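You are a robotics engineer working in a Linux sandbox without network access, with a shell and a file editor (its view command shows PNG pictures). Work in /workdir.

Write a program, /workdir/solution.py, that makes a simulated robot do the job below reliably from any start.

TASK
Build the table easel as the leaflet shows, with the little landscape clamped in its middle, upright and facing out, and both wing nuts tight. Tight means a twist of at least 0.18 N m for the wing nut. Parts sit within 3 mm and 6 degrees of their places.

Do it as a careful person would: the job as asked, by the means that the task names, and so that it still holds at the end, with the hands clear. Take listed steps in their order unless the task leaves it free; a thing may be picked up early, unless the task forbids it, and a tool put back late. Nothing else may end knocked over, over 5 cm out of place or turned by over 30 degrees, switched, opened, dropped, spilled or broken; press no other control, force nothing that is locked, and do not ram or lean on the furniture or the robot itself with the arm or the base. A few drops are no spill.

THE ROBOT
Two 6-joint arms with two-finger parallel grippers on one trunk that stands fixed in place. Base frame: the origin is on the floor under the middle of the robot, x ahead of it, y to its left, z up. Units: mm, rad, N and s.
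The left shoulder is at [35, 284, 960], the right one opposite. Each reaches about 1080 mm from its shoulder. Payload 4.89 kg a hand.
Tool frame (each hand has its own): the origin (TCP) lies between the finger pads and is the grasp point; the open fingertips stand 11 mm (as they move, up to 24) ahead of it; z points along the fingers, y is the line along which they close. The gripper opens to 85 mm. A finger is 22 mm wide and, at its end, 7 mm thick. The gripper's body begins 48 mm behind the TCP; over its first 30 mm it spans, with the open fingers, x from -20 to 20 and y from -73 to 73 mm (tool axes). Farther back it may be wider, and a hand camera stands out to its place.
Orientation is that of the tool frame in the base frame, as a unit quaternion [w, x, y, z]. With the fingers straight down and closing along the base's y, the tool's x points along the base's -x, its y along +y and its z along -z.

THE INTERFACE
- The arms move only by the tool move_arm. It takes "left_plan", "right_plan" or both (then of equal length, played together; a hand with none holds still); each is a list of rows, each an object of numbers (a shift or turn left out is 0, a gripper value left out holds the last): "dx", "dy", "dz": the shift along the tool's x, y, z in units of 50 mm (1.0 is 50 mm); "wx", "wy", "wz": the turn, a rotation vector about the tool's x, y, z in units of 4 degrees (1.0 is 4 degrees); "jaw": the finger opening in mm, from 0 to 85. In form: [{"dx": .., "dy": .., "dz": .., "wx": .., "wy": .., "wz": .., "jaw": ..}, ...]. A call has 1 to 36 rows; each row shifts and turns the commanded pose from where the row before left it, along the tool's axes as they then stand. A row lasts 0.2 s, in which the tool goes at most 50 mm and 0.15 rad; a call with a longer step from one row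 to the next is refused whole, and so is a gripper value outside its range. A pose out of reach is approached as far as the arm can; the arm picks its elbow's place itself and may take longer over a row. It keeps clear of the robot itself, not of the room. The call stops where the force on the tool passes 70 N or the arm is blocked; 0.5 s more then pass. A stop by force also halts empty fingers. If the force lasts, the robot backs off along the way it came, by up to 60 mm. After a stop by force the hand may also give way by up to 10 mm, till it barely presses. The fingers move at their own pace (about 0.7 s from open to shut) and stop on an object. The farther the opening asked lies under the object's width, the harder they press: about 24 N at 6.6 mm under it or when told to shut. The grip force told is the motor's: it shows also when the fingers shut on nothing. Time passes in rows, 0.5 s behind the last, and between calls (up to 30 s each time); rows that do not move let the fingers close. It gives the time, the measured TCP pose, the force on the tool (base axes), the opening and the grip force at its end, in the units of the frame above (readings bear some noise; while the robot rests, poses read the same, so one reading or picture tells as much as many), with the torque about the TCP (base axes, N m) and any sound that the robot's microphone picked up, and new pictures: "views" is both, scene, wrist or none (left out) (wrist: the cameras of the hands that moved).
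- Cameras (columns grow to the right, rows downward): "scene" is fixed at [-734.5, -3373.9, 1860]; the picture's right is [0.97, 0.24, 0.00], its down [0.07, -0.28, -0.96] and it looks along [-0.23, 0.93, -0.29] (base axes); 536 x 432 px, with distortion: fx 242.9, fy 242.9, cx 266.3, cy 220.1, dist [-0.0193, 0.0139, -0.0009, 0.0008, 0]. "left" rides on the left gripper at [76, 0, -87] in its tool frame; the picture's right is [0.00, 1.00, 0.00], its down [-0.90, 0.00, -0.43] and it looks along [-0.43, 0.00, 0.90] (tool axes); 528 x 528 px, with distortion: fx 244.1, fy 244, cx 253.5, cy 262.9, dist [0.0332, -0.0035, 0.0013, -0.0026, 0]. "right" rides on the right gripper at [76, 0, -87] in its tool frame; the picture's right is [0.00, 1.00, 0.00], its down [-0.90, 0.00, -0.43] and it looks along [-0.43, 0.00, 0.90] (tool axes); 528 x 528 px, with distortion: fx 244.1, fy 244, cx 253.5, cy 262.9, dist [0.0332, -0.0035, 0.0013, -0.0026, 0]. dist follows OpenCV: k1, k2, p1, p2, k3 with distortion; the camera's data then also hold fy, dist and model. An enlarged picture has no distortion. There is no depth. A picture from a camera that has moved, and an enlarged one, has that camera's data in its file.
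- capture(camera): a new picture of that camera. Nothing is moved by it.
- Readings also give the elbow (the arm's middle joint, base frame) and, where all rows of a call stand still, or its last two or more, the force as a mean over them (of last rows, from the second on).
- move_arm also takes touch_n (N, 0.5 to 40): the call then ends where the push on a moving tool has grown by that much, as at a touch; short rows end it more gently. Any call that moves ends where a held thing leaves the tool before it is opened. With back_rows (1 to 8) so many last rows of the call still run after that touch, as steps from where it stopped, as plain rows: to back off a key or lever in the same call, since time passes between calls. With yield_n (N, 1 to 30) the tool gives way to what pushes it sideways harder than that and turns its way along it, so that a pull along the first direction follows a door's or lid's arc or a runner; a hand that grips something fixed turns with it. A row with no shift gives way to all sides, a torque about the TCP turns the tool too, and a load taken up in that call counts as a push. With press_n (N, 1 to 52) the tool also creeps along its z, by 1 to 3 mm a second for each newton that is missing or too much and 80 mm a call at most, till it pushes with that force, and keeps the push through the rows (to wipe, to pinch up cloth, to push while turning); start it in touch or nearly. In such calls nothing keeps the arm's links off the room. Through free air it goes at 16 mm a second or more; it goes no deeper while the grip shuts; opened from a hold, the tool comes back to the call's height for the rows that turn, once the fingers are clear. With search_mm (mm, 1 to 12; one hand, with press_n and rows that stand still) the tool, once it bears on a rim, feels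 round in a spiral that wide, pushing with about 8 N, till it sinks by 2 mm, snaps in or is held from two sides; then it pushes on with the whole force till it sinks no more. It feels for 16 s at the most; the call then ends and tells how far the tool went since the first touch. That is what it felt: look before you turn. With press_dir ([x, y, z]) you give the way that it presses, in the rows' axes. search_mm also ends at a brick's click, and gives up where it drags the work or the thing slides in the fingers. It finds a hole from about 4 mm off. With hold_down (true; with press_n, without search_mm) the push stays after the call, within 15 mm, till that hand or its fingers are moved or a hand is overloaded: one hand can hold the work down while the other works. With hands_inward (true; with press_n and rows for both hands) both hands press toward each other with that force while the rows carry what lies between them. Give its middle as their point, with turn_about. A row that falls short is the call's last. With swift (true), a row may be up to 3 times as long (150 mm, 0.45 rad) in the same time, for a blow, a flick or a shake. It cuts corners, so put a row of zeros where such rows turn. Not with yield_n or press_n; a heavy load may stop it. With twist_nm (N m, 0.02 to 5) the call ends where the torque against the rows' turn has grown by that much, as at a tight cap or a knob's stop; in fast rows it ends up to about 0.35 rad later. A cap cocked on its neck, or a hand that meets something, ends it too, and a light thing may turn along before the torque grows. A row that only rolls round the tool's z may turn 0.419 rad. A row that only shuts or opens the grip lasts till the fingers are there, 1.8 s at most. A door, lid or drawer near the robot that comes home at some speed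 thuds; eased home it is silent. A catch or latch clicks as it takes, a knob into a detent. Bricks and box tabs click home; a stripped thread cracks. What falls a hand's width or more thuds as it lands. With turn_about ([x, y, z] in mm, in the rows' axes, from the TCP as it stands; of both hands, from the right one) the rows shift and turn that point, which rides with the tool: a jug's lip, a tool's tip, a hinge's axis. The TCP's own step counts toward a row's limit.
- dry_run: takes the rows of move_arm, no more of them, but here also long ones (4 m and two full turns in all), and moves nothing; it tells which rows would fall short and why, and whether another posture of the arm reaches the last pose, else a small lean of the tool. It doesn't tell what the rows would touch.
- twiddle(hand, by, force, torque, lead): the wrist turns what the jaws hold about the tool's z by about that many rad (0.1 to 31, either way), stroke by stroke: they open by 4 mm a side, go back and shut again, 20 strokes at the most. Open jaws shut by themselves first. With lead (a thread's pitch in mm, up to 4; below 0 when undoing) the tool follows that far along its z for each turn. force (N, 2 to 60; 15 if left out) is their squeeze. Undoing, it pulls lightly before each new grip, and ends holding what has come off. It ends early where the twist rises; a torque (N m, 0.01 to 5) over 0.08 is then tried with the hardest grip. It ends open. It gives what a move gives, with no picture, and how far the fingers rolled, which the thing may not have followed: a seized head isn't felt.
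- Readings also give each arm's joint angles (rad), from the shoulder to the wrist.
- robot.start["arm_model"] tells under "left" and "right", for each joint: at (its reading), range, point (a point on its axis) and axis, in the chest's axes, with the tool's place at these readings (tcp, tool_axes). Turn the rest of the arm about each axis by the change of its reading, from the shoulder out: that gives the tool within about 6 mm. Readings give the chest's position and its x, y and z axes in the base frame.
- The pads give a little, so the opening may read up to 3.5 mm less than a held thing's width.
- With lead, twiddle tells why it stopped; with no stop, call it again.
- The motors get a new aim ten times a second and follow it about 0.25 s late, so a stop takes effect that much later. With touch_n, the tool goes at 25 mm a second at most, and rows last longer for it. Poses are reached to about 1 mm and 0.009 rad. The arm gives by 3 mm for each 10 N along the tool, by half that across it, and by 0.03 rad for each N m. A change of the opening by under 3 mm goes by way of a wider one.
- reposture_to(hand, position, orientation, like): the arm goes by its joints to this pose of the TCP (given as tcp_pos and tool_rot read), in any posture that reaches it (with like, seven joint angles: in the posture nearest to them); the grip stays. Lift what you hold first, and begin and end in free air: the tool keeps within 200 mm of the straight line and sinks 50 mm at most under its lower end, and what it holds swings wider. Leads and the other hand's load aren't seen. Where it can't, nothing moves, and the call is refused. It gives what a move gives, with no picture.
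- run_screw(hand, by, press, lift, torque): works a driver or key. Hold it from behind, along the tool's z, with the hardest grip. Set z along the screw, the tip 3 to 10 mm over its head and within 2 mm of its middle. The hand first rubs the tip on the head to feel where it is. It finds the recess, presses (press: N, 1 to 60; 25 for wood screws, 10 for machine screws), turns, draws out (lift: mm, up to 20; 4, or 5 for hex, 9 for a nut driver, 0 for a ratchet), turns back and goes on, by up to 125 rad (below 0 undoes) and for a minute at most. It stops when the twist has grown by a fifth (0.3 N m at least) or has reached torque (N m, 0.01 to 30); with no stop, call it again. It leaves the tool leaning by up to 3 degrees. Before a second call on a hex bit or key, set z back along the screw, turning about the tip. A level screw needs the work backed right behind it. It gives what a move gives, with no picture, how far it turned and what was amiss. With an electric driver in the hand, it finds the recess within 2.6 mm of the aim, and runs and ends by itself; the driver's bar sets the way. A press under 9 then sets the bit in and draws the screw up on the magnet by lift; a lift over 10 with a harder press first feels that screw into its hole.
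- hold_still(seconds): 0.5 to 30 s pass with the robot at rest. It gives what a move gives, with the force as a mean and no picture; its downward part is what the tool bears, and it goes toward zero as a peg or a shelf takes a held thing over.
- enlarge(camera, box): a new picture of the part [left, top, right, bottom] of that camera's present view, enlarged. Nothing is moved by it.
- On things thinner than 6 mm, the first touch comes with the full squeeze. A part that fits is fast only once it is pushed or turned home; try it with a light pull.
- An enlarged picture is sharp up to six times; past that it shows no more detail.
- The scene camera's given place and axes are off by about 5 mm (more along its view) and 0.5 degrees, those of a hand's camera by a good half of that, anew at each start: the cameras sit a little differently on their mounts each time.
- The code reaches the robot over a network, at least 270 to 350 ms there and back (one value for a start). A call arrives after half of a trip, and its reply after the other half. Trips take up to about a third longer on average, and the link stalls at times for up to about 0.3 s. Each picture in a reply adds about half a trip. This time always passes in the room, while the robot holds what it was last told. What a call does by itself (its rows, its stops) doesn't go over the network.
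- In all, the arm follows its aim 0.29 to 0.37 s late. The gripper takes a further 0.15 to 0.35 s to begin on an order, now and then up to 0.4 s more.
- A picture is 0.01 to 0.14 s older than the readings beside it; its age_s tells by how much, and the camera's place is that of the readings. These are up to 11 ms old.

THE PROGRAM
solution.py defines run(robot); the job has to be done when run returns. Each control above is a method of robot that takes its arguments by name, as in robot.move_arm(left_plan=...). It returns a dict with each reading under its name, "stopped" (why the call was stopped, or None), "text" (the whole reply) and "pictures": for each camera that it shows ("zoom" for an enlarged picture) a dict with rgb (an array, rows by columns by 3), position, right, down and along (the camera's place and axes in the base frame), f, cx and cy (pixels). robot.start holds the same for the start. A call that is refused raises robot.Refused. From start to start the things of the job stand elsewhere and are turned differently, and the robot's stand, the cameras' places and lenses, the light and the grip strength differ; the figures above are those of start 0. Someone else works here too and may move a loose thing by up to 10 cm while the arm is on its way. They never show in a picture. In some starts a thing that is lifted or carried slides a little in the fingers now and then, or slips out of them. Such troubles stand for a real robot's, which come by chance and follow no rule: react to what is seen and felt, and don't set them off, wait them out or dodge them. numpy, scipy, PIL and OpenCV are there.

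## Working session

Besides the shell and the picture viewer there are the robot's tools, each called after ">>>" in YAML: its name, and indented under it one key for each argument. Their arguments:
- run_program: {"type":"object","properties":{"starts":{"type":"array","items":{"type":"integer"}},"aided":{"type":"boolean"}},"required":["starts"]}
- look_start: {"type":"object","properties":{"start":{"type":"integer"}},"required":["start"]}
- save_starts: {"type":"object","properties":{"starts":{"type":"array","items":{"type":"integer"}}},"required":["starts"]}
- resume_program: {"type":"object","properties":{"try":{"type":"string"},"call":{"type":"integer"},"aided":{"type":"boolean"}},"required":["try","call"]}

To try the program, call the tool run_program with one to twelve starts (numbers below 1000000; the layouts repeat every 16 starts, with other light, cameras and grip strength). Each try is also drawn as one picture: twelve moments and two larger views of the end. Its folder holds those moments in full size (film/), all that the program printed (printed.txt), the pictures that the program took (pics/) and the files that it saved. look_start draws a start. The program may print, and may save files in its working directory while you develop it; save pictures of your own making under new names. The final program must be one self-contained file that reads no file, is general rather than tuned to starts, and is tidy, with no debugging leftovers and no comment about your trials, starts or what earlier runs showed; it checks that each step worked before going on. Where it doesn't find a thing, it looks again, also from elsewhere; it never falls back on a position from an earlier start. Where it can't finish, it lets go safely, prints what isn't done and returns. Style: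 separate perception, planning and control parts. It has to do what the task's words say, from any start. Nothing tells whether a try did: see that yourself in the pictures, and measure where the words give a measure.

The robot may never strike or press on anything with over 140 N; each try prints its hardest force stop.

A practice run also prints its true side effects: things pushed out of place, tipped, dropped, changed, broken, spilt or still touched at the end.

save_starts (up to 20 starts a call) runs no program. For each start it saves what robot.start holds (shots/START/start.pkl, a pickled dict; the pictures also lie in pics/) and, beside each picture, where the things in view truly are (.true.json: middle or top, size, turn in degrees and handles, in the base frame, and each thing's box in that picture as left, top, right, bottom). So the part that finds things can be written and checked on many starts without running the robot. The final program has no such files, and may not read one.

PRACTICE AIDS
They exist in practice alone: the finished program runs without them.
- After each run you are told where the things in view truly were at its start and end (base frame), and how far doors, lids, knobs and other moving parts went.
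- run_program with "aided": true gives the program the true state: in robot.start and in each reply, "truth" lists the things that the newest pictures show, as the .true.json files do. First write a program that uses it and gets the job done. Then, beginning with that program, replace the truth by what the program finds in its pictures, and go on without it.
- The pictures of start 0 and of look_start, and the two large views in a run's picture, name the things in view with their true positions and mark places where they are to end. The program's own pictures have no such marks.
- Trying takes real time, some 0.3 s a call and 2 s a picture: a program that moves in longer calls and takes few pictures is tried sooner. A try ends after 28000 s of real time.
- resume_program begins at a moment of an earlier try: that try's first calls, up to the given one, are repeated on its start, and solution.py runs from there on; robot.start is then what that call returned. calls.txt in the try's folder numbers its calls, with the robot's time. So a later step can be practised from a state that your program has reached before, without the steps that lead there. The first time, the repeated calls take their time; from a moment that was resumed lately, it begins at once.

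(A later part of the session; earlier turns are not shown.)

```bash
cd /workdir && ls -la . src dev runs && wc -l src/*.py dev/*.py && cat src/a_geometry.py src/b_kit.py
```

```text
.:
total 80
drwxr-xr-x  8 agent agent  4096 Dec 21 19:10 .
drwxr-xr-x 22 root  root   4096 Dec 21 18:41 ..
drwxr-xr-x  2 agent agent  4096 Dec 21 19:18 dev
drwxr-xr-x  2 agent agent  4096 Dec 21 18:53 pics
drwxr-xr-x  9 agent agent  4096 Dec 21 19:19 runs
drwxr-xr-x 18 agent agent  4096 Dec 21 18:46 shots
-rw-r--r--  1 agent agent 42193 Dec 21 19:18 solution.py
drwxr-xr-x  2 agent agent  4096 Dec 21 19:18 src
drwxr-xr-x  3 agent agent  4096 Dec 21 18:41 start0
-rw-r--r--  1 agent agent   549 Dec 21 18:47 truth_tab.py

dev:
total 68
drwxr-xr-x 2 agent agent 4096 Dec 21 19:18 .
drwxr-xr-x 8 agent agent 4096 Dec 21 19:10 ..
-rw-r--r-- 1 agent agent 3894 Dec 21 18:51 base.py
-rw-r--r-- 1 agent agent  584 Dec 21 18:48 e1.py
-rw-r--r-- 1 agent agent 1611 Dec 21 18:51 e2.py
-rw-r--r-- 1 agent agent 1134 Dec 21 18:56 e3.py
-rw-r--r-- 1 agent agent 1567 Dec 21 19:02 e4.py
-rw-r--r-- 1 agent agent 2581 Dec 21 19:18 e5.py
-rw-r--r-- 1 agent agent 2305 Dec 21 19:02 kin0.py
-rw-r--r-- 1 agent agent 3897 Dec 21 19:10 m2.py
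-rw-r--r-- 1 agent agent 3497 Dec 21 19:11 m2lib.py
-rw-r--r-- 1 agent agent 1856 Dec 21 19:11 m3.py
-rw-r--r-- 1 agent agent 1119 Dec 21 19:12 m4.py
-rw-r--r-- 1 agent agent 1032 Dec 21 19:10 measure.py
-rw-r--r-- 1 agent agent  896 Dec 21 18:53 mont.py
-rw-r--r-- 1 agent agent 1640 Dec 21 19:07 ortho_dbg.py
-rw-r--r-- 1 agent agent 3843 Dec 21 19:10 shapes_dev.py

runs:
total 36
drwxr-xr-x 9 agent agent 4096 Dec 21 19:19 .
drwxr-xr-x 8 agent agent 4096 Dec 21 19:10 ..
drwxr-xr-x 3 agent agent 4096 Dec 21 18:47 002_start1
drwxr-xr-x 4 agent agent 4096 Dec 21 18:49 003_start0
drwxr-xr-x 4 agent agent 4096 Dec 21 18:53 004_start0
drwxr-xr-x 4 agent agent 4096 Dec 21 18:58 005_start0
drwxr-xr-x 4 agent agent 4096 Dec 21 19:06 006_start0
drwxr-xr-x 4 agent agent 4096 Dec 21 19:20 007_start1
drwxr-xr-x 4 agent agent 4096 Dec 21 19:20 007_start2

src:
total 56
drwxr-xr-x 2 agent agent  4096 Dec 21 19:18 .
drwxr-xr-x 8 agent agent  4096 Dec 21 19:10 ..
-rw-r--r-- 1 agent agent  5790 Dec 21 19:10 a_geometry.py
-rw-r--r-- 1 agent agent  6004 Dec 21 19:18 b_kit.py
-rw-r--r-- 1 agent agent 10913 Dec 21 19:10 c_vision.py
-rw-r--r-- 1 agent agent 11713 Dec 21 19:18 e_planning.py
-rw-r--r-- 1 agent agent  5192 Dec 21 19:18 g_control.py
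  167 src/a_geometry.py
  156 src/b_kit.py
  222 src/c_vision.py
  222 src/e_planning.py
  108 src/g_control.py
   77 dev/base.py
   13 dev/e1.py
   26 dev/e2.py
   20 dev/e3.py
   21 dev/e4.py
   41 dev/e5.py
   40 dev/kin0.py
   65 dev/m2.py
   59 dev/m2lib.py
   23 dev/m3.py
   17 dev/m4.py
   19 dev/measure.py
   16 dev/mont.py
   22 dev/ortho_dbg.py
   63 dev/shapes_dev.py
 1397 total
import itertools
import math

import cv2
import numpy as np
from scipy import ndimage
from scipy.spatial import ConvexHull, cKDTree
from scipy.spatial.transform import Rotation

# ======================================================================================
# Geometry. Poses are 4 x 4 matrices, lengths are in mm, angles in degrees unless noted.
# ======================================================================================

UP = np.array([0.0, 0.0, 1.0])
DEG = math.pi / 180


def shift(x=0.0, y=0.0, z=0.0):
    pose = np.eye(4)
    pose[:3, 3] = x, y, z
    return pose


def twist_pose(twist):
    """Pose from a shift (mm) and a rotation vector (rad)."""
    pose = shift(*twist[:3])
    pose[:3, :3] = cv2.Rodrigues(np.asarray(twist[3:], float))[0]
    return pose


def pose_twist(pose):
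    return np.r_[pose[:3, 3], Rotation.from_matrix(pose[:3, :3]).as_rotvec()]


def turn(axis, degrees):
    twist = np.zeros(6)
    twist[3 + "xyz".index(axis)] = degrees * DEG
    return twist_pose(twist)


def inv(pose):
    out = np.eye(4)
    out[:3, :3] = pose[:3, :3].T
    out[:3, 3] = -out[:3, :3] @ pose[:3, 3]
    return out


def apply(pose, points):
    return np.asarray(points, float) @ pose[:3, :3].T + pose[:3, 3]


def pose_from_axes(axes, origin):
    """Pose with these (slightly rounded) x, y and z axes."""
    u, _, vt = np.linalg.svd(np.array(axes, float).T)
    pose = shift(*origin)
    pose[:3, :3] = u @ vt
    return pose


def unit(v):
    return v / np.maximum(np.linalg.norm(v, axis=-1, keepdims=True), 1e-9)


def heading(pose):
    return math.atan2(pose[1, 0], pose[0, 0]) / DEG


def lean(pose):
    """Angle between the pose's z axis and the vertical."""
    return math.acos(np.clip(pose[2, 2], -1, 1)) / DEG


def gap_between(a, b):
    """Distance and angle between two poses."""
    twist = pose_twist(inv(a) @ b)
    return np.linalg.norm(twist[:3]), np.linalg.norm(twist[3:]) / DEG


def box_corners(xs, ys, zs):
    return np.array(list(itertools.product(xs, ys, zs)), float)


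def circle(centre, radius, count=16):
    a = (np.arange(count) + 0.5) * 2 * math.pi / count
    return np.c_[np.cos(a), np.sin(a), 0 * a] * radius + centre


class Solid:
    """A convex body, as the planes n . x + d <= 0."""

    def __init__(self, corners):
        self.corners = np.asarray(corners, float)
        self.planes = np.unique(ConvexHull(self.corners).equations.round(6), axis=0)

    def clearance(self, points):
        """A lower bound of each point's distance; below zero inside."""
        return (points @ self.planes[:, :3].T + self.planes[:, 3]).max(axis=-1)

    def hides(self, points, eye, margin):
        """Which lines of sight pass through the body, grown by the margin."""
        at_point = points @ self.planes[:, :3].T + self.planes[:, 3] - margin
        at_eye = self.planes[:, :3] @ eye + self.planes[:, 3] - margin
        with np.errstate(divide="ignore", invalid="ignore"):
            crossing = at_point / (at_point - at_eye)
        enter = np.where(at_point > 0, np.where(at_eye > 0, 2.0, crossing), 0.0).max(axis=1)
        leave = np.where((at_point <= 0) & (at_eye > 0), crossing, 1.0).min(axis=1)
        return enter < leave


class Shape:
    """A thing's convex solids, and the edges and round outlines that show in pictures."""

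    def __init__(self, spacing=3.0):
        self.spacing = spacing
        self.solids, self.rods = [], []
        self.points, self.tangents = np.zeros((0, 3)), np.zeros((0, 3))
        self.weights = np.zeros(0)

    @property
    def corners(self):
        return np.vstack([solid.corners for solid in self.solids])

    def solid(self, corners):
        self.solids.append(Solid(corners))

    def line(self, a, b, weight=1.0, spacing=None):
        a, b = np.array(a, float), np.array(b, float)
        count = max(1, round(np.linalg.norm(b - a) / (spacing or self.spacing)))
        along = (np.arange(count)[:, None] + 1) / (count + 1)
        self.points = np.vstack([self.points, a + along * (b - a)])
        self.tangents = np.vstack([self.tangents, np.tile(unit(b - a), (count, 1))])
        self.weights = np.r_[self.weights, np.full(count, weight)]

    def loop(self, corners, weight=1.0, spacing=None):
        for a, b in zip(corners, np.roll(corners, -1, axis=0)):
            self.line(a, b, weight, spacing)

    def tube(self, first, second, weight=1.0):
        """The edges of a prism or frustum between two like polygons."""
        self.loop(first, weight)
        self.loop(second, weight)
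        for a, b in zip(first, second):
            self.line(a, b, weight)

    def rod(self, a, b, radius, count):
        """The outline of a cylinder, which depends on where it is seen from."""
        a, b = np.array(a, float), np.array(b, float)
        along = (np.arange(count)[:, None] + 0.5) / count
        self.rods.append((a + along * (b - a), unit(b - a), radius))

    def outline(self, eye):
        """Edge points, tangents and weights that the shape itself leaves in view."""
        points, tangents, weights = [self.points], [self.tangents], [self.weights]
        for centres, axis, radius in self.rods:
            side = unit(np.cross(axis, centres - eye)) * radius
            points += [centres + side, centres - side]
            tangents.append(np.tile(axis, (2 * len(centres), 1)))
            weights.append(np.ones(2 * len(centres)))
        points, tangents, weights = map(np.concatenate, (points, tangents, weights))
        seen = ~self.hides(points, eye, -0.3)
        return points[seen], tangents[seen], weights[seen]

    def hides(self, points, eye, margin):
        hidden = np.zeros(len(points), bool)
        for solid in self.solids:
            hidden |= solid.hides(points, eye, margin)
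        return hidden


# ======================================================================================
# The kit. Each part's frame has x along its length, y to the easel's back, z up and its
# origin under its middle. Seats are the parts' places in the frame of the base.
# ======================================================================================

POST_X = 55.0            # mortises, holes and studs lie this far from the middle
BASE_TOP = 42.0
MORTISE_FLOOR = 6.0
SHOULDER = 245.0         # heights along an upright, from its foot
STUD_TIP = 267.0
PIN_TOP = 55.5
LEDGE_HOLE_Y, LEDGE_TOP, GROOVE_FLOOR = 8.5, 30.0, 16.0
LIP = (-26.4, -19.8)
CLAMP_HOLE_Y, CLAMP_GROOVE, CLAMP_TOP = 10.5, 7.0, 24.0
CANVAS_Y, CANVAS_TOP, HOLDER_FLOOR = -19.6, 130.0, 6.0
RAIL_TOP = 14.0
HUB = 15.0
WINGSPAN = 39.0
THREAD_PITCH = 1.0


def rectangle(x, y, z, length, width):
    return np.array([[x + i * length / 2, y + j * width / 2, z] for i, j in ((-1, -1), (1, -1), (1, 1), (-1, 1))])


def section(profile, x):
    return np.array([[x, y, z] for y, z in profile], float)


def block_shape(length, width, height, spacing=3.0):
    shape = Shape(spacing)
    low, high = rectangle(0, 0, 0.3, length, width), rectangle(0, 0, height, length, width)
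    shape.tube(low, high)
    shape.solid(np.vstack([low, high]))
    return shape


def base_shape():
    shape = Shape()
    profile = [(-89.8, 1.0), (-89.8, 16.2), (-35.6, 41.6), (35.6, 41.6), (89.8, 16.2), (89.8, 1.0)]
    for side in (-1, 1):
        inner, outer = section(profile, side * 78.3), section(profile, side * 103.9)
        shape.solid(np.vstack([inner, outer]))
        shape.loop(inner)
        shape.loop(outer)
        for corner in (0, 1, 4, 5):
            shape.line(inner[corner], outer[corner])
        shape.loop(rectangle(side * POST_X, 0, BASE_TOP, 20.6, 14.5), spacing=1.5)
        for z in (1.0, BASE_TOP):
            shape.line((-78, side * 20, z), (78, side * 20, z))
    shape.solid(box_corners((-78.3, 78.3), (-20, 20), (1.0, BASE_TOP)))
    return shape


def upright_shape():
    shape = Shape(4.0)
    foot, neck = rectangle(0, 0, 0, 20, 13.9), rectangle(0, 0, SHOULDER - 8.2, 20, 13.9)
    top = rectangle(0, 0, SHOULDER - 0.2, 14.5, 8.7)
    shape.loop(foot, spacing=1.2)
    shape.loop(top, spacing=1.2)
    for low, middle, high in zip(foot, neck, top):
        shape.line(low, middle)
        shape.line(middle, high, spacing=1.2)
    shape.solid(np.vstack([foot, neck, top]))
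    shape.rod((0, 0, SHOULDER + 1), (0, 0, STUD_TIP - 1.5), 2.85, 14)
    shape.loop(circle((0, 0, STUD_TIP - 0.3), 2.4, 12))
    shape.solid(np.vstack([circle((0, 0, z), 2.7, 8) for z in (SHOULDER, STUD_TIP - 0.5)]))
    for side in (-1, 1):
        shape.rod((side * 10.5, 0, PIN_TOP - 3), (side * 15, 0, PIN_TOP - 3), 2.95, 5)
    return shape


def grooved_shape(length, height, groove, floor, hole_y):
    """A bar with two holes and a groove, which opens upward if its floor is the higher half's."""
    shape = Shape()
    rim, back = (height, 0.5) if floor > height / 2 else (0.5, height)
    front, rear = groove
    profile = [(-26.4, back), (-26.4, rim), (front, rim), (front, floor),
               (rear, floor), (rear, rim), (26.4, rim), (26.4, back)]
    ends = (-length / 2, length / 2)
    shape.tube(section(profile, ends[0]), section(profile, ends[1]))
    for ys, z in (((-26.4, front), rim), ((-26.4, 26.4), floor), ((rear, 26.4), rim)):
        shape.solid(box_corners(ends, ys, (back, z)))
    for side, z in itertools.product((-1, 1), (0.5, height)):
        shape.loop(rectangle(side * POST_X, hole_y, z, 21.4, 15.0), spacing=1.5)
    return shape


def rail_shape():
    shape = block_shape(149.7, 23.8, RAIL_TOP)
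    for side, z in itertools.product((-1, 1), (0.3, RAIL_TOP)):
        shape.loop(circle((side * POST_X, 0, z), 4.2))
    return shape


def nut_shape():
    shape = Shape(1.5)
    shape.solid(np.vstack([circle((0, 0, z), 7.45) for z in (0.5, 10.8)]))
    shape.rod((0, 0, 1), (0, 0, 10), 7.45, 5)
    for z, radius, count in ((0.7, 7.45, 20), (10.8, 7.2, 20), (10.8, 3.45, 12)):
        shape.loop(circle((0, 0, z), radius, count))
    wing = [(7.2, 4.2), (12.0, 5.7), (19.4, 13.0), (17.6, 18.9), (12.1, 18.9), (4.9, 10.8)]
    for side in (-1, 1):
        faces = [np.array([[side * x, y, z] for x, z in wing]) for y in (-1.6, 1.6)]
        shape.solid(np.vstack(faces))
        for face, k in itertools.product(faces, range(5)):
            shape.line(face[k], face[k + 1])
        for k in (2, 3, 4):
            shape.line(faces[0][k], faces[1][k])
    return shape


def holder_shape():
    shape = Shape()
    for side in (-1, 1):
        low, high = (rectangle(0, side * 17.5, z, 90, 17) for z in (0.5, 20))
        shape.tube(low, high)
        shape.solid(np.vstack([low, high]))
    return shape


def leaflet_shape():
    shape = Shape(8.0)
    profile = [(-96, 0), (0, 265), (96, 0)]
    left, right = section(profile, -210), section(profile, 210)
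    shape.solid(np.vstack([left, right]))
    shape.loop([left[0], right[0], right[1], left[1]])
    return shape


SHAPES = {
    "base": base_shape(),
    "upright": upright_shape(),
    "ledge": grooved_shape(199.8, LEDGE_TOP, (LIP[1], -2.4), GROOVE_FLOOR, LEDGE_HOLE_Y),
    "canvas": block_shape(179.4, 15.9, CANVAS_TOP - 0.5),
    "clamp": grooved_shape(149.8, CLAMP_TOP, (-18.5, 0.3), CLAMP_GROOVE, CLAMP_HOLE_Y),
    "rail": rail_shape(),
    "nut": nut_shape(),
    "holder": holder_shape(),
    "leaflet": leaflet_shape(),
}

LEDGE_Z = MORTISE_FLOOR + PIN_TOP
CANVAS_Z = LEDGE_Z + GROOVE_FLOOR
RAIL_Z = MORTISE_FLOOR + SHOULDER
STUD_Z = MORTISE_FLOOR + STUD_TIP
SEATS = {
    "upright": [shift(side * POST_X, 0, MORTISE_FLOOR) for side in (-1, 1)],
    "ledge": [shift(0, -LEDGE_HOLE_Y, LEDGE_Z)],
    "canvas": [shift(0, CANVAS_Y, CANVAS_Z)],
    "clamp": [shift(0, -CLAMP_HOLE_Y, CANVAS_Z + CANVAS_TOP - CLAMP_GROOVE)],
    "rail": [shift(0, 0, RAIL_Z)],
    "nut": [shift(side * POST_X, 0, RAIL_Z + RAIL_TOP) for side in (-1, 1)],
}
```

```bash
cd /workdir && cat src/c_vision.py
```

```text
# ======================================================================================
# Perception, part 1: pictures, and fitting a shape's edges to them.
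# ======================================================================================

def fingertip_reach(opening):
    """How far the fingertips stand ahead of the TCP; they swing forward as they shut."""
    swing = math.asin(opening / 114.3 - 0.087)
    return 11.0 + 53.5 * (math.cos(swing) - math.cos(41 * DEG))


def gripper_shape(opening):
    """What of the gripper can come between its own camera and the work, in the tool frame."""
    shape = Shape()
    tip, pad = fingertip_reach(opening), opening / 2
    shape.solid(box_corners((-20, 20), (-36, 36), (-100, -48)))
    for side in (-1, 1):
        shape.solid(np.vstack([box_corners((-11, 11), (side * pad, side * (pad + 7)), (tip,)),
                               box_corners((-11, 11), (side * pad, side * (pad + 14)), (tip - 8, tip - 38))]))
        shape.solid(np.vstack([box_corners((-19, 19), (side * pad, side * (pad + 30)), (tip - 36,)),
                               box_corners((-19, 19), (side * 6, side * 72), (-80,))]))
    return shape


class Mount:
    """Where a hand's camera sits: as the robot gives it, and the correction found for it."""

    def __init__(self, tool, picture):
        self.given = inv(tool) @ self.given_pose(picture)
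        self.correction = np.eye(4)
        self.lens = picture

    @staticmethod
    def given_pose(picture):
        return pose_from_axes([picture["right"], picture["down"], picture["along"]], picture["position"])

    @property
    def camera(self):
        return self.given @ self.correction


def project(lens, local):
    """Pixels of points given in the camera's frame."""
    depth = np.maximum(local[..., 2], 1.0)
    x, y = local[..., 0] / depth, local[..., 1] / depth
    if "dist" in lens:
        k1, k2, p1, p2, k3 = lens["dist"]
        r2 = np.minimum(x * x + y * y, 4.0)
        gain = 1 + r2 * (k1 + r2 * (k2 + r2 * k3))
        x, y = (x * gain + 2 * p1 * x * y + p2 * (r2 + 2 * x * x),
                y * gain + p1 * (r2 + 2 * y * y) + 2 * p2 * x * y)
    return np.stack([lens["f"] * x + lens["cx"], lens.get("fy", lens["f"]) * y + lens["cy"]], axis=-1)


def sample(image, pixels):
    pixels = pixels.astype(np.float32)
    return cv2.remap(image, pixels[..., 0], pixels[..., 1], cv2.INTER_LINEAR, borderMode=cv2.BORDER_REPLICATE)


class View:
    """A hand camera's picture, with its place and its colour gradients."""

    def __init__(self, picture, mount, opening):
        self.lens, self.mount = picture, mount
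        self.tool = Mount.given_pose(picture) @ inv(mount.given)
        self.gripper = gripper_shape(opening)
        self.lab = cv2.cvtColor(np.asarray(picture["rgb"], np.float32) / 255, cv2.COLOR_RGB2LAB)
        smooth = cv2.GaussianBlur(self.lab, (0, 0), 0.8)
        self.gx = cv2.Sobel(smooth, cv2.CV_32F, 1, 0, scale=1 / 8)
        self.gy = cv2.Sobel(smooth, cv2.CV_32F, 0, 1, scale=1 / 8)

    @property
    def pose(self):
        return self.tool @ self.mount.camera

    @property
    def eye(self):
        return self.pose[:3, 3]

    def pixels(self, points):
        return project(self.lens, apply(inv(self.pose), points))

    def shows(self, points, blockers=()):
        """Which points lie in the picture, clear of the gripper and of the (shape, pose) blockers."""
        local = apply(inv(self.pose), points)
        pixels = project(self.lens, local)
        height, width = self.lab.shape[:2]
        seen = (local[:, 2] > 20) & (pixels > 4).all(axis=1) & (pixels < (width - 5, height - 5)).all(axis=1)
        for shape, pose, margin in [(self.gripper, self.tool, 1.0)] + [(s, p, -0.3) for s, p in blockers]:
            back = inv(pose)
            seen[seen] = ~shape.hides(apply(back, points[seen]), apply(back, self.eye), margin)
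        return seen


class Edges:
    """A shape's visible edge points in one view, and how edge-like the picture is across each."""

    CONTRAST = 1.5

    def __init__(self, shape, pose, view, blockers=()):
        self.view = view
        points, tangents, weights = shape.outline(apply(inv(pose), view.eye))
        seen = view.shows(apply(pose, points), blockers)
        points, tangents, weights = points[seen], tangents[seen], weights[seen]
        pixels = view.pixels(apply(pose, points))
        along = view.pixels(apply(pose, points + 0.1 * tangents)) - pixels
        self.points, self.pixels = points, pixels
        self.normals = unit(along)[:, ::-1] * (1, -1)
        self.weights = weights * self.distinct(tangents)
        steps = [view.pixels(apply(pose, points + 0.1 * axis)) - pixels for axis in np.eye(3)]
        self.pull = np.stack([(step * self.normals).sum(axis=1) / 0.1 for step in steps], axis=1)
        self.slopes = np.c_[self.pull, np.cross(points, self.pull)]

    def distinct(self, tangents):
        """Less weight for edges that nearly fall together in the picture, as they blur each other."""
        weights = np.ones(len(self.points))
        if len(weights) > 1:
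            a, b = cKDTree(self.pixels).query_pairs(9, output_type="ndarray").T
            across = np.abs(((self.pixels[a] - self.pixels[b]) * self.normals[a]).sum(axis=1))
            apart = np.linalg.norm(np.cross(self.points[a] - self.points[b], tangents[a]), axis=1)
            close = (np.abs((self.normals[a] * self.normals[b]).sum(axis=1)) > 0.95) & (across < 3) & (apart > 1.2)
            weights[a[close]] = weights[b[close]] = 0.3
        return weights

    def strength(self, reach):
        """Gradient across the edge, less that along it, from -reach to reach pixels off each point."""
        offsets = np.arange(-reach, reach + 1)
        spots = self.pixels[:, None] + offsets[:, None] * self.normals[:, None]
        tangent = (self.normals[:, ::-1] * (1, -1))[:, None]
        gx, gy = (sum(sample(g, spots + k * tangent) for k in (-1.5, 0, 1.5)) / 3
                  for g in (self.view.gx, self.view.gy))
        nx, ny = self.normals[:, 0, None, None], self.normals[:, 1, None, None]
        across = np.linalg.norm(gx * nx + gy * ny, axis=2)
        return np.maximum(across - np.linalg.norm(gy * nx - gx * ny, axis=2), 0)

    def peaks(self, reach):
        """Offsets (pixels) and scores (0 to 1) of the sharp edges across each point."""
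        strength = self.strength(reach + 3)
        far_before, before, middle, after, far_after = (
            strength[:, 3 + k:strength.shape[1] - 3 + k] for k in (-3, -1, 0, 1, 3))
        height = np.maximum(middle - 0.8 * np.minimum(far_before, far_after), 0)
        scores = np.where((middle >= before) & (middle > after), height / (height + self.CONTRAST), 0)
        fine = 0.5 * (before - after) / np.minimum(before + after - 2 * middle, -1e-6)
        return np.arange(-reach, reach + 1) + np.clip(fine, -0.5, 0.5), scores

    def match(self, spread):
        """For each point the offset of the likeliest edge within about the spread, and its score."""
        offsets, scores = self.peaks(math.ceil(2 * spread))
        best = (scores * np.exp(-0.5 * (offsets / spread) ** 2)).argmax(axis=1)
        rows = np.arange(len(best))
        return offsets[rows, best], scores[rows, best]


def visible_edges(shape, pose, views, blockers):
    edges = [Edges(shape, pose, view, blockers) for view in views]
    return [e for e in edges if len(e.points)]


def search_pose(shape, pose, views, freedom, blockers):
    """Coarse step: of many poses drawn from the freedom, the one with most edges under the outline."""
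    random = np.random.default_rng(0)
    tables = []
    for edges in visible_edges(shape, pose, views, blockers):
        slopes = edges.slopes @ freedom
        spread = np.linalg.norm(slopes, axis=1)
        reach = int(np.clip(3 * np.percentile(spread, 80), 4, 120))
        tables.append((slopes, edges.peaks(reach)[1], edges.weights, reach, np.median(spread)))
    best = np.zeros((1, freedom.shape[1]))
    for scatter in (1.2, 0.4, 0.15):
        draws = np.repeat(best, 2400 // len(best), axis=0)
        draws = np.vstack([best, draws + scatter * random.normal(size=draws.shape)])
        total = np.zeros(len(draws))
        for slopes, scores, weights, reach, spread in tables:
            width = max(1.0, 0.15 * scatter * spread)
            bump = -0.3 * (np.arange(-math.ceil(2 * width), math.ceil(2 * width) + 1) / width) ** 2
            wide = np.maximum(ndimage.grey_dilation(scores, structure=0.5 * bump[None]), 0)
            columns = np.clip(np.rint(draws @ slopes.T).astype(int) + reach, 0, 2 * reach)
            total += wide[np.arange(len(wide)), columns] @ weights
        total *= 1 - 0.006 * (draws ** 2).sum(axis=1)
        best = draws[np.argsort(-total)[:24]]
    return best[0]


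def robust_weights(offsets, scores, edges, spread):
    return edges.weights * scores ** 2 / (1 + (2 * offsets / spread) ** 2) ** 2


def fit_pose(shape, guess, views, freedom, blockers=(), search=True):
    """The pose near the guess at which the shape's edges lie on those of the pictures.

    The columns of freedom are the twists (in the shape's frame) by which the guess may be off.
    """
    amount = search_pose(shape, guess, views, freedom, blockers) if search else np.zeros(freedom.shape[1])
    for spread in (4.0, 3.0, 2.0, 1.5, 1.2):
        matrix, vector = np.eye(len(amount)), -amount
        for edges in visible_edges(shape, guess @ twist_pose(freedom @ amount), views, blockers):
            offsets, scores = edges.match(spread)
            slopes = edges.slopes @ freedom
            weighted = slopes.T * robust_weights(offsets, scores, edges, spread)
            matrix, vector = matrix + weighted @ slopes, vector + weighted @ offsets
        amount = amount + np.linalg.solve(matrix, vector)
    return guess @ twist_pose(freedom @ amount)


def agreement(shape, pose, views, blockers=()):
    """The share of the outline that lies on an edge, in the direction where it is least."""
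    total, found = 1e-3 * np.eye(2), np.zeros((2, 2))
    for edges in visible_edges(shape, pose, views, blockers):
        offsets, scores = edges.match(1.5)
        hit = np.clip(scores / 0.3, 0, 1) * (np.abs(offsets) < 1.8)
        total = total + (edges.normals.T * edges.weights) @ edges.normals
        found = found + (edges.normals.T * edges.weights * hit) @ edges.normals
    return np.linalg.eigvals(np.linalg.solve(total + 2 * np.eye(2), found)).real.min()


def freedom_in(frame, shifts, turns):
    """Freedom for fit_pose: shifts (mm) and turns (degrees) along the axes of a frame on the shape."""
    axes, origin = frame[:3, :3].T, frame[:3, 3]
    columns = [np.r_[axis, 0, 0, 0] * size for axis, size in zip(axes, shifts) if size]
    columns += [np.r_[np.cross(origin, axis), axis] * size * DEG for axis, size in zip(axes, turns) if size]
    return np.array(columns).T
```

```bash
cd /workdir && cat src/e_planning.py src/g_control.py dev/e5.py
```

```text
# ======================================================================================
# Planning, part 1: the arms' kinematics, clearances and routes.
# ======================================================================================

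POINTING_DOWN = np.diag([1.0, -1.0, -1.0, 1.0])


def chain(a, b, count, radius):
    """Spheres (x, y, z, radius) from a to b, for one pair of points or a batch of them."""
    a, b = np.asarray(a, float), np.asarray(b, float)
    centres = np.stack([a + (b - a) * k for k in np.linspace(0, 1, count)], axis=-2)
    return np.concatenate([centres, np.full(centres.shape[:-1] + (1,), float(radius))], axis=-1)


def hand_spheres(opening):
    """The gripper and its camera as spheres in the tool frame."""
    tip, pad = fingertip_reach(opening), opening / 2
    spheres = [chain((0, 0, -120), (0, 0, -180), 4, 41), chain((0, -20, -67), (0, 20, -67), 3, 21),
               chain((0, -20, -90), (0, 20, -90), 3, 26), chain((-46, 0, -95), (-46, 0, -110), 2, 17),
               chain((82, 0, -100), (82, 0, -100), 1, 22), chain((45, 0, -117), (62, 0, -109), 2, 11)]
    for side in (-1, 1):
        spheres.append(chain((-7.5, side * (pad + 3.5), tip - 3.7), (7.5, side * (pad + 3.5), tip - 3.7), 4, 3.7))
        for x in (-1, 1):
            spheres += [chain((5 * x, side * (pad + 7), tip - 15), (5 * x, side * (pad + 7), tip - 35), 3, 7),
                        chain((6 * x, side * (pad + 23), tip - 47), (6 * x, side * 58, tip - 98), 5, 10),
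                        chain((11 * x, side * (pad + 9), tip - 45), (11 * x, side * 15, -75), 3, 9)]
    return np.vstack(spheres)


def shape_spheres(shape):
    """Points all over a part, as spheres of no size."""
    points = np.vstack([shape.corners, shape.points])
    _, picked = np.unique(np.rint(points / 14), axis=0, return_index=True)
    return np.c_[points[picked], np.zeros(len(picked))]


def carried(poses, spheres):
    """Spheres given in a moving frame, at each of its poses."""
    centres = np.einsum("nij,kj->nki", poses[:, :3, :3], spheres[:, :3]) + poses[:, None, :3, 3]
    return np.concatenate([centres, np.broadcast_to(spheres[:, 3:], centres.shape[:2] + (1,))], axis=2)


def sphere_gaps(a, b):
    """For each step, the least gap between two sets of spheres."""
    distance = np.linalg.norm(a[:, :, None, :3] - b[:, None, :, :3], axis=3)
    return (distance - a[:, :, None, 3] - b[:, None, :, 3]).min(axis=(1, 2))


class Kinematics:
    """One six-joint arm, in the posture with its elbow up and its wrist outward."""

    def __init__(self, model, chest):
        points, axes = np.array(model["point"]) + chest, np.array(model["axis"])
        across = axes[1]
        self.foot, self.side = points[0], np.sign(axes[0][2])
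        self.upper = np.linalg.norm(np.cross(points[3] - points[1], across))
        self.fore = np.linalg.norm(np.cross(points[4] - points[3], across))
        self.offset = abs((points[5] - points[0]) @ across)
        self.link = abs((points[6] - points[5]) @ axes[5])
        self.hand = abs((np.array(model["tcp"]) + chest - points[5]) @ axes[6])
        self.limits = np.delete(np.array(model["range"]), 2, axis=0) + (0.04, -0.04)
        self.limits[2, 0] = 0.22
        self.limits[4] = 0.35, math.pi - 0.35

    def forward(self, joints):
        """Tool poses and the spheres of the links, for a batch of joint angles."""
        q = np.atleast_2d(joints).T[:, :, None]
        out = np.hstack([np.cos(q[0]), np.sin(self.side * q[0]), 0 * q[0]])
        inward = self.side * np.cross(UP, out)
        elbow = self.foot + self.upper * (np.sin(q[1]) * out + np.cos(q[1]) * UP)
        first = elbow + self.fore * (np.sin(q[1] + q[2]) * out + np.cos(q[1] + q[2]) * UP)
        pitch = q[1] + q[2] - q[3]
        link = np.cos(pitch) * out - np.sin(pitch) * UP
        z = -(np.cos(pitch) * UP + np.sin(pitch) * out) * np.sin(q[4]) + inward * np.cos(q[4])
        x = -link * np.cos(q[5]) - np.cross(z, link) * np.sin(self.side * q[5])
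        second = first + self.offset * inward
        third = second + self.link * link
        poses = np.tile(np.eye(4), (len(z), 1, 1))
        poses[:, :3] = np.stack([x, np.cross(z, x), z, third + self.hand * z], axis=2)
        foot = self.foot + 0 * out
        trunk = np.hstack([chain(foot - 130 * UP, foot, 3, 68),
                           chain(foot + 138 * inward, elbow + 138 * inward, 7, 60),
                           chain(elbow, elbow + 70 * inward, 2, 62)])
        wrist = np.hstack([chain(first - 15 * inward, second, 4, 46), chain(second - 20 * link, third, 4, 46),
                           chain(third - 20 * z, third + 35 * z, 2, 45)])
        return poses, trunk, chain(elbow, first, 9, 46), wrist

    def tool(self, joints):
        return self.forward(joints)[0][0]

    def solve(self, pose):
        """The joint angles for a tool pose, or None where it is out of reach."""
        x, z = pose[:3, 0], pose[:3, 2]
        third = pose[:3, 3] - self.hand * z - self.foot
        radius = math.hypot(third[0], third[1])
        if radius < self.offset + 25:
            return None
        bearing = math.atan2(third[1], third[0]) - self.side * math.asin(self.offset / radius)
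        out = np.array([math.cos(bearing), math.sin(bearing), 0.0])
        swing = math.acos(np.clip(self.side * (out[0] * z[1] - out[1] * z[0]), -1, 1))
        pitch = math.atan2(-z @ out, -z[2])
        link = math.cos(pitch) * out - math.sin(pitch) * UP
        ahead, high = (third - self.link * link) @ out, (third - self.link * link)[2]
        bend = (ahead ** 2 + high ** 2 - self.upper ** 2 - self.fore ** 2) / (2 * self.upper * self.fore)
        if abs(bend) > 1:
            return None
        elbow = math.acos(bend)
        shoulder = math.atan2(ahead, high) - math.atan2(self.fore * math.sin(elbow), self.upper + self.fore * bend)
        roll = self.side * math.atan2(pose[:3, 1] @ link, -x @ link)
        joints = np.array([self.side * bearing, shoulder, elbow, shoulder + elbow - pitch, swing, roll])
        return joints if ((joints >= self.limits[:, 0]) & (joints <= self.limits[:, 1])).all() else None

    def line(self, a, b, step=12.0):
        """Joint angles along a straight move of the tool, or None where the arm cannot follow it."""
        joints = [self.solve(pose) for pose in between(a, b, step, 4.0)]
        if any(q is None for q in joints) or np.abs(np.diff(joints, axis=0)).max() > 0.6:
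            return None
        return np.array(joints)


def between(a, b, step, angle):
    """Poses from a to b, both included, at most a step (mm) and an angle (degrees) apart."""
    twist = pose_twist(inv(a) @ b)
    count = max(1, math.ceil(np.linalg.norm(twist[:3]) / step), math.ceil(np.linalg.norm(twist[3:]) / DEG / angle))
    return [a @ twist_pose(twist * k / count) for k in range(count + 1)]


def raised(pose, height):
    return shift(z=height) @ pose


class Planner:
    """Clearances and routes for one arm, among the things of the scene and the other arm."""

    STAND = Solid(box_corners((-140, 160), (-530, 530), (745, 797)))
    MAST = chain((-40, 0, 820), (-40, 0, 1560), 12, 60)
    MARGIN = 22.0

    def __init__(self, hand, other, scene):
        self.hand, self.other, self.scene = hand, other, scene
        self.arm = hand.arm

    def clearance(self, joints, opening, load=None, ignore=(), other_aside=False):
        """The least gap at each set of joint angles. The load is a (shape, pose in the hand) pair."""
        poses, trunk, forearm, wrist = self.arm.forward(joints)
        hand = carried(poses, hand_spheres(opening))
        if load is not None:
            hand = np.hstack([hand, carried(poses @ load[1], shape_spheres(load[0]))])
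        moving = np.hstack([hand, wrist, forearm])
        gaps = [self.scene.gaps(moving, ignore).min(axis=1),
                (self.STAND.clearance(moving[..., :3]) - moving[..., 3]).min(axis=1),
                sphere_gaps(np.hstack([moving, trunk[:, 3:]]), self.MAST[None]),
                sphere_gaps(hand, np.hstack([trunk, forearm[:, :-1]])),
                sphere_gaps(wrist, trunk) + self.MARGIN]
        if not other_aside:
            gaps.append(sphere_gaps(np.hstack([moving, trunk]), self.other.spheres()[None]) - 25)
        return np.min(gaps, axis=0)

    def lifted(self, pose, height):
        """Joint angles from a pose straight up, and inward too where the reach demands it."""
        inward = unit((self.arm.foot - pose[:3, 3]) * (1, 1, 0))
        for share in (0.0, 0.3, 0.7):
            joints = self.arm.line(pose, shift(*(height * (UP + share * inward))) @ pose)
            if joints is not None:
                return joints
        return None

    def route(self, goal, opening, load=None, ignore=()):
        """Joint angles along a clear way from where the arm is to a tool pose, or None."""
        heights = (0, 50, 110, 180, 260, 350)
        starts = [self.lifted(self.hand.tool, h) if h else self.hand.joints[None] for h in heights]
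        ends = [self.lifted(goal, h) for h in heights]
        for i, j in sorted(itertools.product(range(len(heights)), repeat=2), key=sum):
            if starts[i] is None or ends[j] is None:
                continue
            a, b = starts[i][-1], ends[j][-1]
            count = 2 + int(np.abs((b - a) * (1, 1, 0.6, 0.5, 0.4, 0.2)).max() / 0.02)
            joints = np.vstack([starts[i][:-1], np.linspace(a, b, count), ends[j][-2::-1]])
            if self.passable(joints, opening, load, ignore):
                return joints
        return None

    def passable(self, joints, opening, load, ignore):
        """Whether a route keeps the margin, but for its ends, where it must not close in."""
        gaps = self.clearance(joints, opening, load, ignore)
        points = self.arm.forward(joints)[0][:, :3, 3]
        needed = np.full(len(gaps), self.MARGIN)
        for end in (0, -1):
            away = np.linalg.norm(points - points[end], axis=1)
            needed = np.minimum(needed, gaps[end] - 2.0 + 0.12 * np.maximum(away - 60, 0))
        return bool((gaps >= needed).all())

    def view_pose(self, target, bearing, slant, distance):
        """A tool pose whose camera sees the target from this bearing, slanted from the vertical."""
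        frame = turn("z", bearing) @ POINTING_DOWN @ turn("y", -max(0.0, slant - 20))
        way = apply(turn("z", bearing) @ turn("y", slant), UP)
        return shift(*(target + distance * way - apply(frame, self.hand.mount.camera[:3, 3]))) @ frame

    def view_poses(self, target, distances, slants, bearings=range(0, 360, 30)):
        """The clear ones of these view poses, as (tool pose, joint angles)."""
        poses = [self.view_pose(target, *spot) for spot in itertools.product(bearings, slants, distances)]
        solved = [(pose, q) for pose, q in ((pose, self.arm.solve(pose)) for pose in poses) if q is not None]
        if not solved:
            return []
        gaps = self.clearance([q for _, q in solved], 85.0, other_aside=True)
        return [pair for pair, gap in zip(solved, gaps) if gap > self.MARGIN]

    def travel(self, joints):
        """A measure of how far the arm has to move to these joint angles."""
        return float(np.abs(joints - self.hand.joints) @ (1, 1, 0.6, 0.5, 0.5, 0.3))

    def park_pose(self, work):
        """A folded pose, turned away from the work."""
        best, widest = None, -1.0
        for outward in (0, 15, 30, 45, 60, 75):
            pose = self.arm.tool([-outward * DEG, -0.35, 1.85, 1.5, math.pi / 2, 0.0])
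            distance = min(np.linalg.norm((pose[:3, 3] - work)[:2]), 600.0)
            if distance > widest + 1:
                best, widest = pose, distance
        return best


# ======================================================================================
# Control, part 1: one hand's moves, grip and camera.
# ======================================================================================

class Trouble(Exception):
    """A step did not work out."""


class Hand:
    """One arm with its gripper and camera, and its latest readings."""

    def __init__(self, robot, side):
        self.robot, self.side = robot, side
        start = robot.start
        model = start["arm_model"][side]
        self.arm = Kinematics(model, np.array(start["chest position"]))
        self.take_readings(start)
        self.aim = self.tool
        self.jaw = min(self.opening, 85.0)
        self.mount = Mount(pose_from_axes(model["tool_axes"], self.tool[:3, 3]), start["pictures"][side])
        self.calibrated = False

    def take_readings(self, reply):
        def reading(name):
            return np.array(reply[f"{self.side}_{name}"], float)

        w, x, y, z = reading("tool_rot")
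        self.tool = shift(*reading("tcp_pos"))
        self.tool[:3, :3] = Rotation.from_quat([x, y, z, w]).as_matrix()
        self.joints = np.delete(reading("joint angles"), 2)
        self.opening = float(reading("finger_gap"))
        self.force = reading("mean force" if f"{self.side}_mean force" in reply else "ft_force")
        self.torque = reading("ft_torque")
        self.stopped = reply["stopped"]

    def spheres(self):
        poses, *links = self.arm.forward(self.joints)
        return np.vstack([link[0] for link in links] + [carried(poses, hand_spheres(self.opening))[0]])

    def follow(self, poses, jaw=None, **options):
        """Take the tool through the poses, one row each. Returns whether it got to the end."""
        for first in range(0, len(poses), 36):
            rows = []
            for pose in poses[first:first + 36]:
                step = pose_twist(inv(self.aim) @ pose) / np.repeat([50, 4 * DEG], 3)
                rows.append(dict(zip(("dx", "dy", "dz", "wx", "wy", "wz"), step.round(6).tolist())))
                self.aim = pose
            if jaw is not None:
                rows[0]["jaw"] = self.jaw = float(jaw)
                jaw = None
            self.take_readings(self.robot.move_arm(**{f"{self.side}_plan": rows}, **options))
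            if self.stopped:
                self.aim = self.tool
                return False
        return True

    def line(self, goal, step=30.0, angle=6.0, **options):
        """A straight move, by at most a step (mm) and an angle (degrees) in each row."""
        return self.follow(between(self.aim, goal, step, angle)[1:], **options)

    def travel(self, joints, step, jaw=None):
        """Follow a route of joint angles, starting and ending softly."""
        poses = self.arm.forward(joints)[0]
        steps = np.array([gap_between(a, b) for a, b in zip(poses, poses[1:])]) / (step, step / 6)
        rows = np.r_[0, np.cumsum(steps.max(axis=1) + 1e-6)]
        count = math.ceil(rows[-1]) + 2
        pace = np.minimum(1.0, np.minimum(np.arange(count) + 1, count - np.arange(count)) / 2.0)
        marks = np.cumsum(pace) / pace.sum() * rows[-1]
        even = np.stack([np.interp(marks, rows, angles) for angles in joints.T], axis=1)
        self.aim = self.tool
        return self.follow(list(self.arm.forward(even)[0]), jaw)

    def settle(self, goal, within=0.4, angle=0.25, point=(0, 0, 0)):
        """Correct the joints' play until a point of the tool (in its frame) stands at the goal."""
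        for attempt in range(7):
            miss = apply(goal, point) - apply(self.tool, point)
            error = inv(self.tool) @ goal
            if np.linalg.norm(miss * (1, 1, 0.4)) < within and gap_between(self.tool, goal)[1] < angle:
                break
            gain = 1.0 if attempt == 0 else 0.65
            self.line(self.aim @ twist_pose(gain * pose_twist(error)))
        self.aim = goal

    def grip(self, opening):
        self.follow([self.aim], jaw=opening)
        return self.opening

    def rest(self, seconds=0.6):
        """Stand still and take the mean force."""
        self.take_readings(self.robot.hold_still(seconds=seconds))
        return self.force

    def picture(self):
        return View(self.robot.capture(camera=self.side)["pictures"][self.side], self.mount, self.opening)

    def close_up(self, points, border=8.0):
        """An enlarged picture that holds these points (base frame), with a border (mm) around them."""
        local = apply(inv(self.tool @ self.mount.camera), points)
        pixels = project(self.mount.lens, local)
        size = np.array(self.mount.lens["rgb"].shape[1::-1]) - 1.0
        border *= self.mount.lens["f"] / max(np.median(local[:, 2]), 50.0)
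        low, high = np.clip(pixels.min(axis=0) - border, 0, size), np.clip(pixels.max(axis=0) + border, 0, size)
        half = np.clip((high - low).max(), size.min() / 5, size.min()) / 2
        middle = np.clip((low + high) / 2, half, size - half)
        box = np.rint(np.r_[middle - half, middle + half]).astype(int).tolist()
        return View(self.robot.enlarge(camera=self.side, box=box)["pictures"]["zoom"], self.mount, self.opening)
import pickle
class Scene0:
    floor=1000.
    def gaps(self,s,ignore=()): return s[...,2]-s[...,3]-self.floor
def run(robot):
    hands={s:Hand(robot,s) for s in ('left','right')}
    sc=Scene0(); pl={'left':Planner(hands['left'],hands['right'],sc),'right':Planner(hands['right'],hands['left'],sc)}
    centre=np.mean([h.tool[:3,3] for h in hands.values()],axis=0); centre[2]=720
    main=min(hands,key=lambda s:np.linalg.norm(hands[s].arm.foot-centre)); oth='left' if main=='right' else 'right'
    out=dict(start={k:v for k,v in robot.start.items()},main=main,wide=[],zoom=[],tools=[])
    def go(s,pose):
        r=pl[s].route(pose,85)
        if r is None: print('no route',np.round(pose[:3,3])); return False
        ok=hands[s].travel(r,40); print(s,np.round(pose[:3,3]),'err',np.round(gap_between(pose,hands[s].tool),2),hands[s].stopped); return ok
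    go(oth,pl[oth].park_pose(centre))
    H=hands[main]; P=pl[main]
    todo=[0,90,180,270]
    while todo:
        opts=[]
        for b in todo:
            for rad in (300,220,140):
                t=centre+apply(turn('z',b),[rad,0,0])
                c=P.view_poses(t,[470],[20],[b+180,b+160,b+200])
                if c: opts.append((P.travel(c[0][1]),b,c[0][0])); break
        if not opts: print('left out',todo); break
        _,b,pose=min(opts,key=lambda o:o[0]); todo.remove(b)
        if go(main,pose): v=H.picture(); out['wide'].append(v.lens); out['tools'].append(H.tool); print('   tool by picture',np.round(pose_twist(inv(H.tool)@v.tool)*[1,1,1,57,57,57],2))
    b=[t for t in robot.start['truth'] if t['name']=='easel base'][0]
    base=shift(*b['centre'][:2],720)@turn('z',b['yaw'])
    c=P.view_poses(base[:3,3]+[0,0,30],[400,480,560],[10,35,52])
    chosen=[min(c,key=lambda o:P.travel(o[1]))]
    while len(chosen)<5: chosen.append(max(c,key=lambda o:min(gap_between(o[0],k[0])[1]+1.5*math.degrees(math.acos(min(1,o[0][:3,2]@k[0][:3,2])))-0.05*np.linalg.norm(o[0][:3,3]-base[:3,3]) for k in chosen)))
    while chosen:
        k=min(range(len(chosen)),key=lambda i:P.travel(chosen[i][1])); pose=chosen.pop(k)[0]
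        if go(main,pose):
            v=H.picture(); out['wide'].append(v.lens); out['tools'].append(H.tool); print('   tool by picture',np.round(pose_twist(inv(H.tool)@v.tool)*[1,1,1,57,57,57],2))
            out['zoom'].append(H.close_up(apply(base,SHAPES['base'].corners),15).lens)
    out['truth']=robot.capture(camera='scene')['truth']
    pickle.dump(out,open('survey.pkl','wb'))
    try: print(open('/workdir/dev/e5.py').read()[:20])
    except Exception as e: print('cannot read',e)
```

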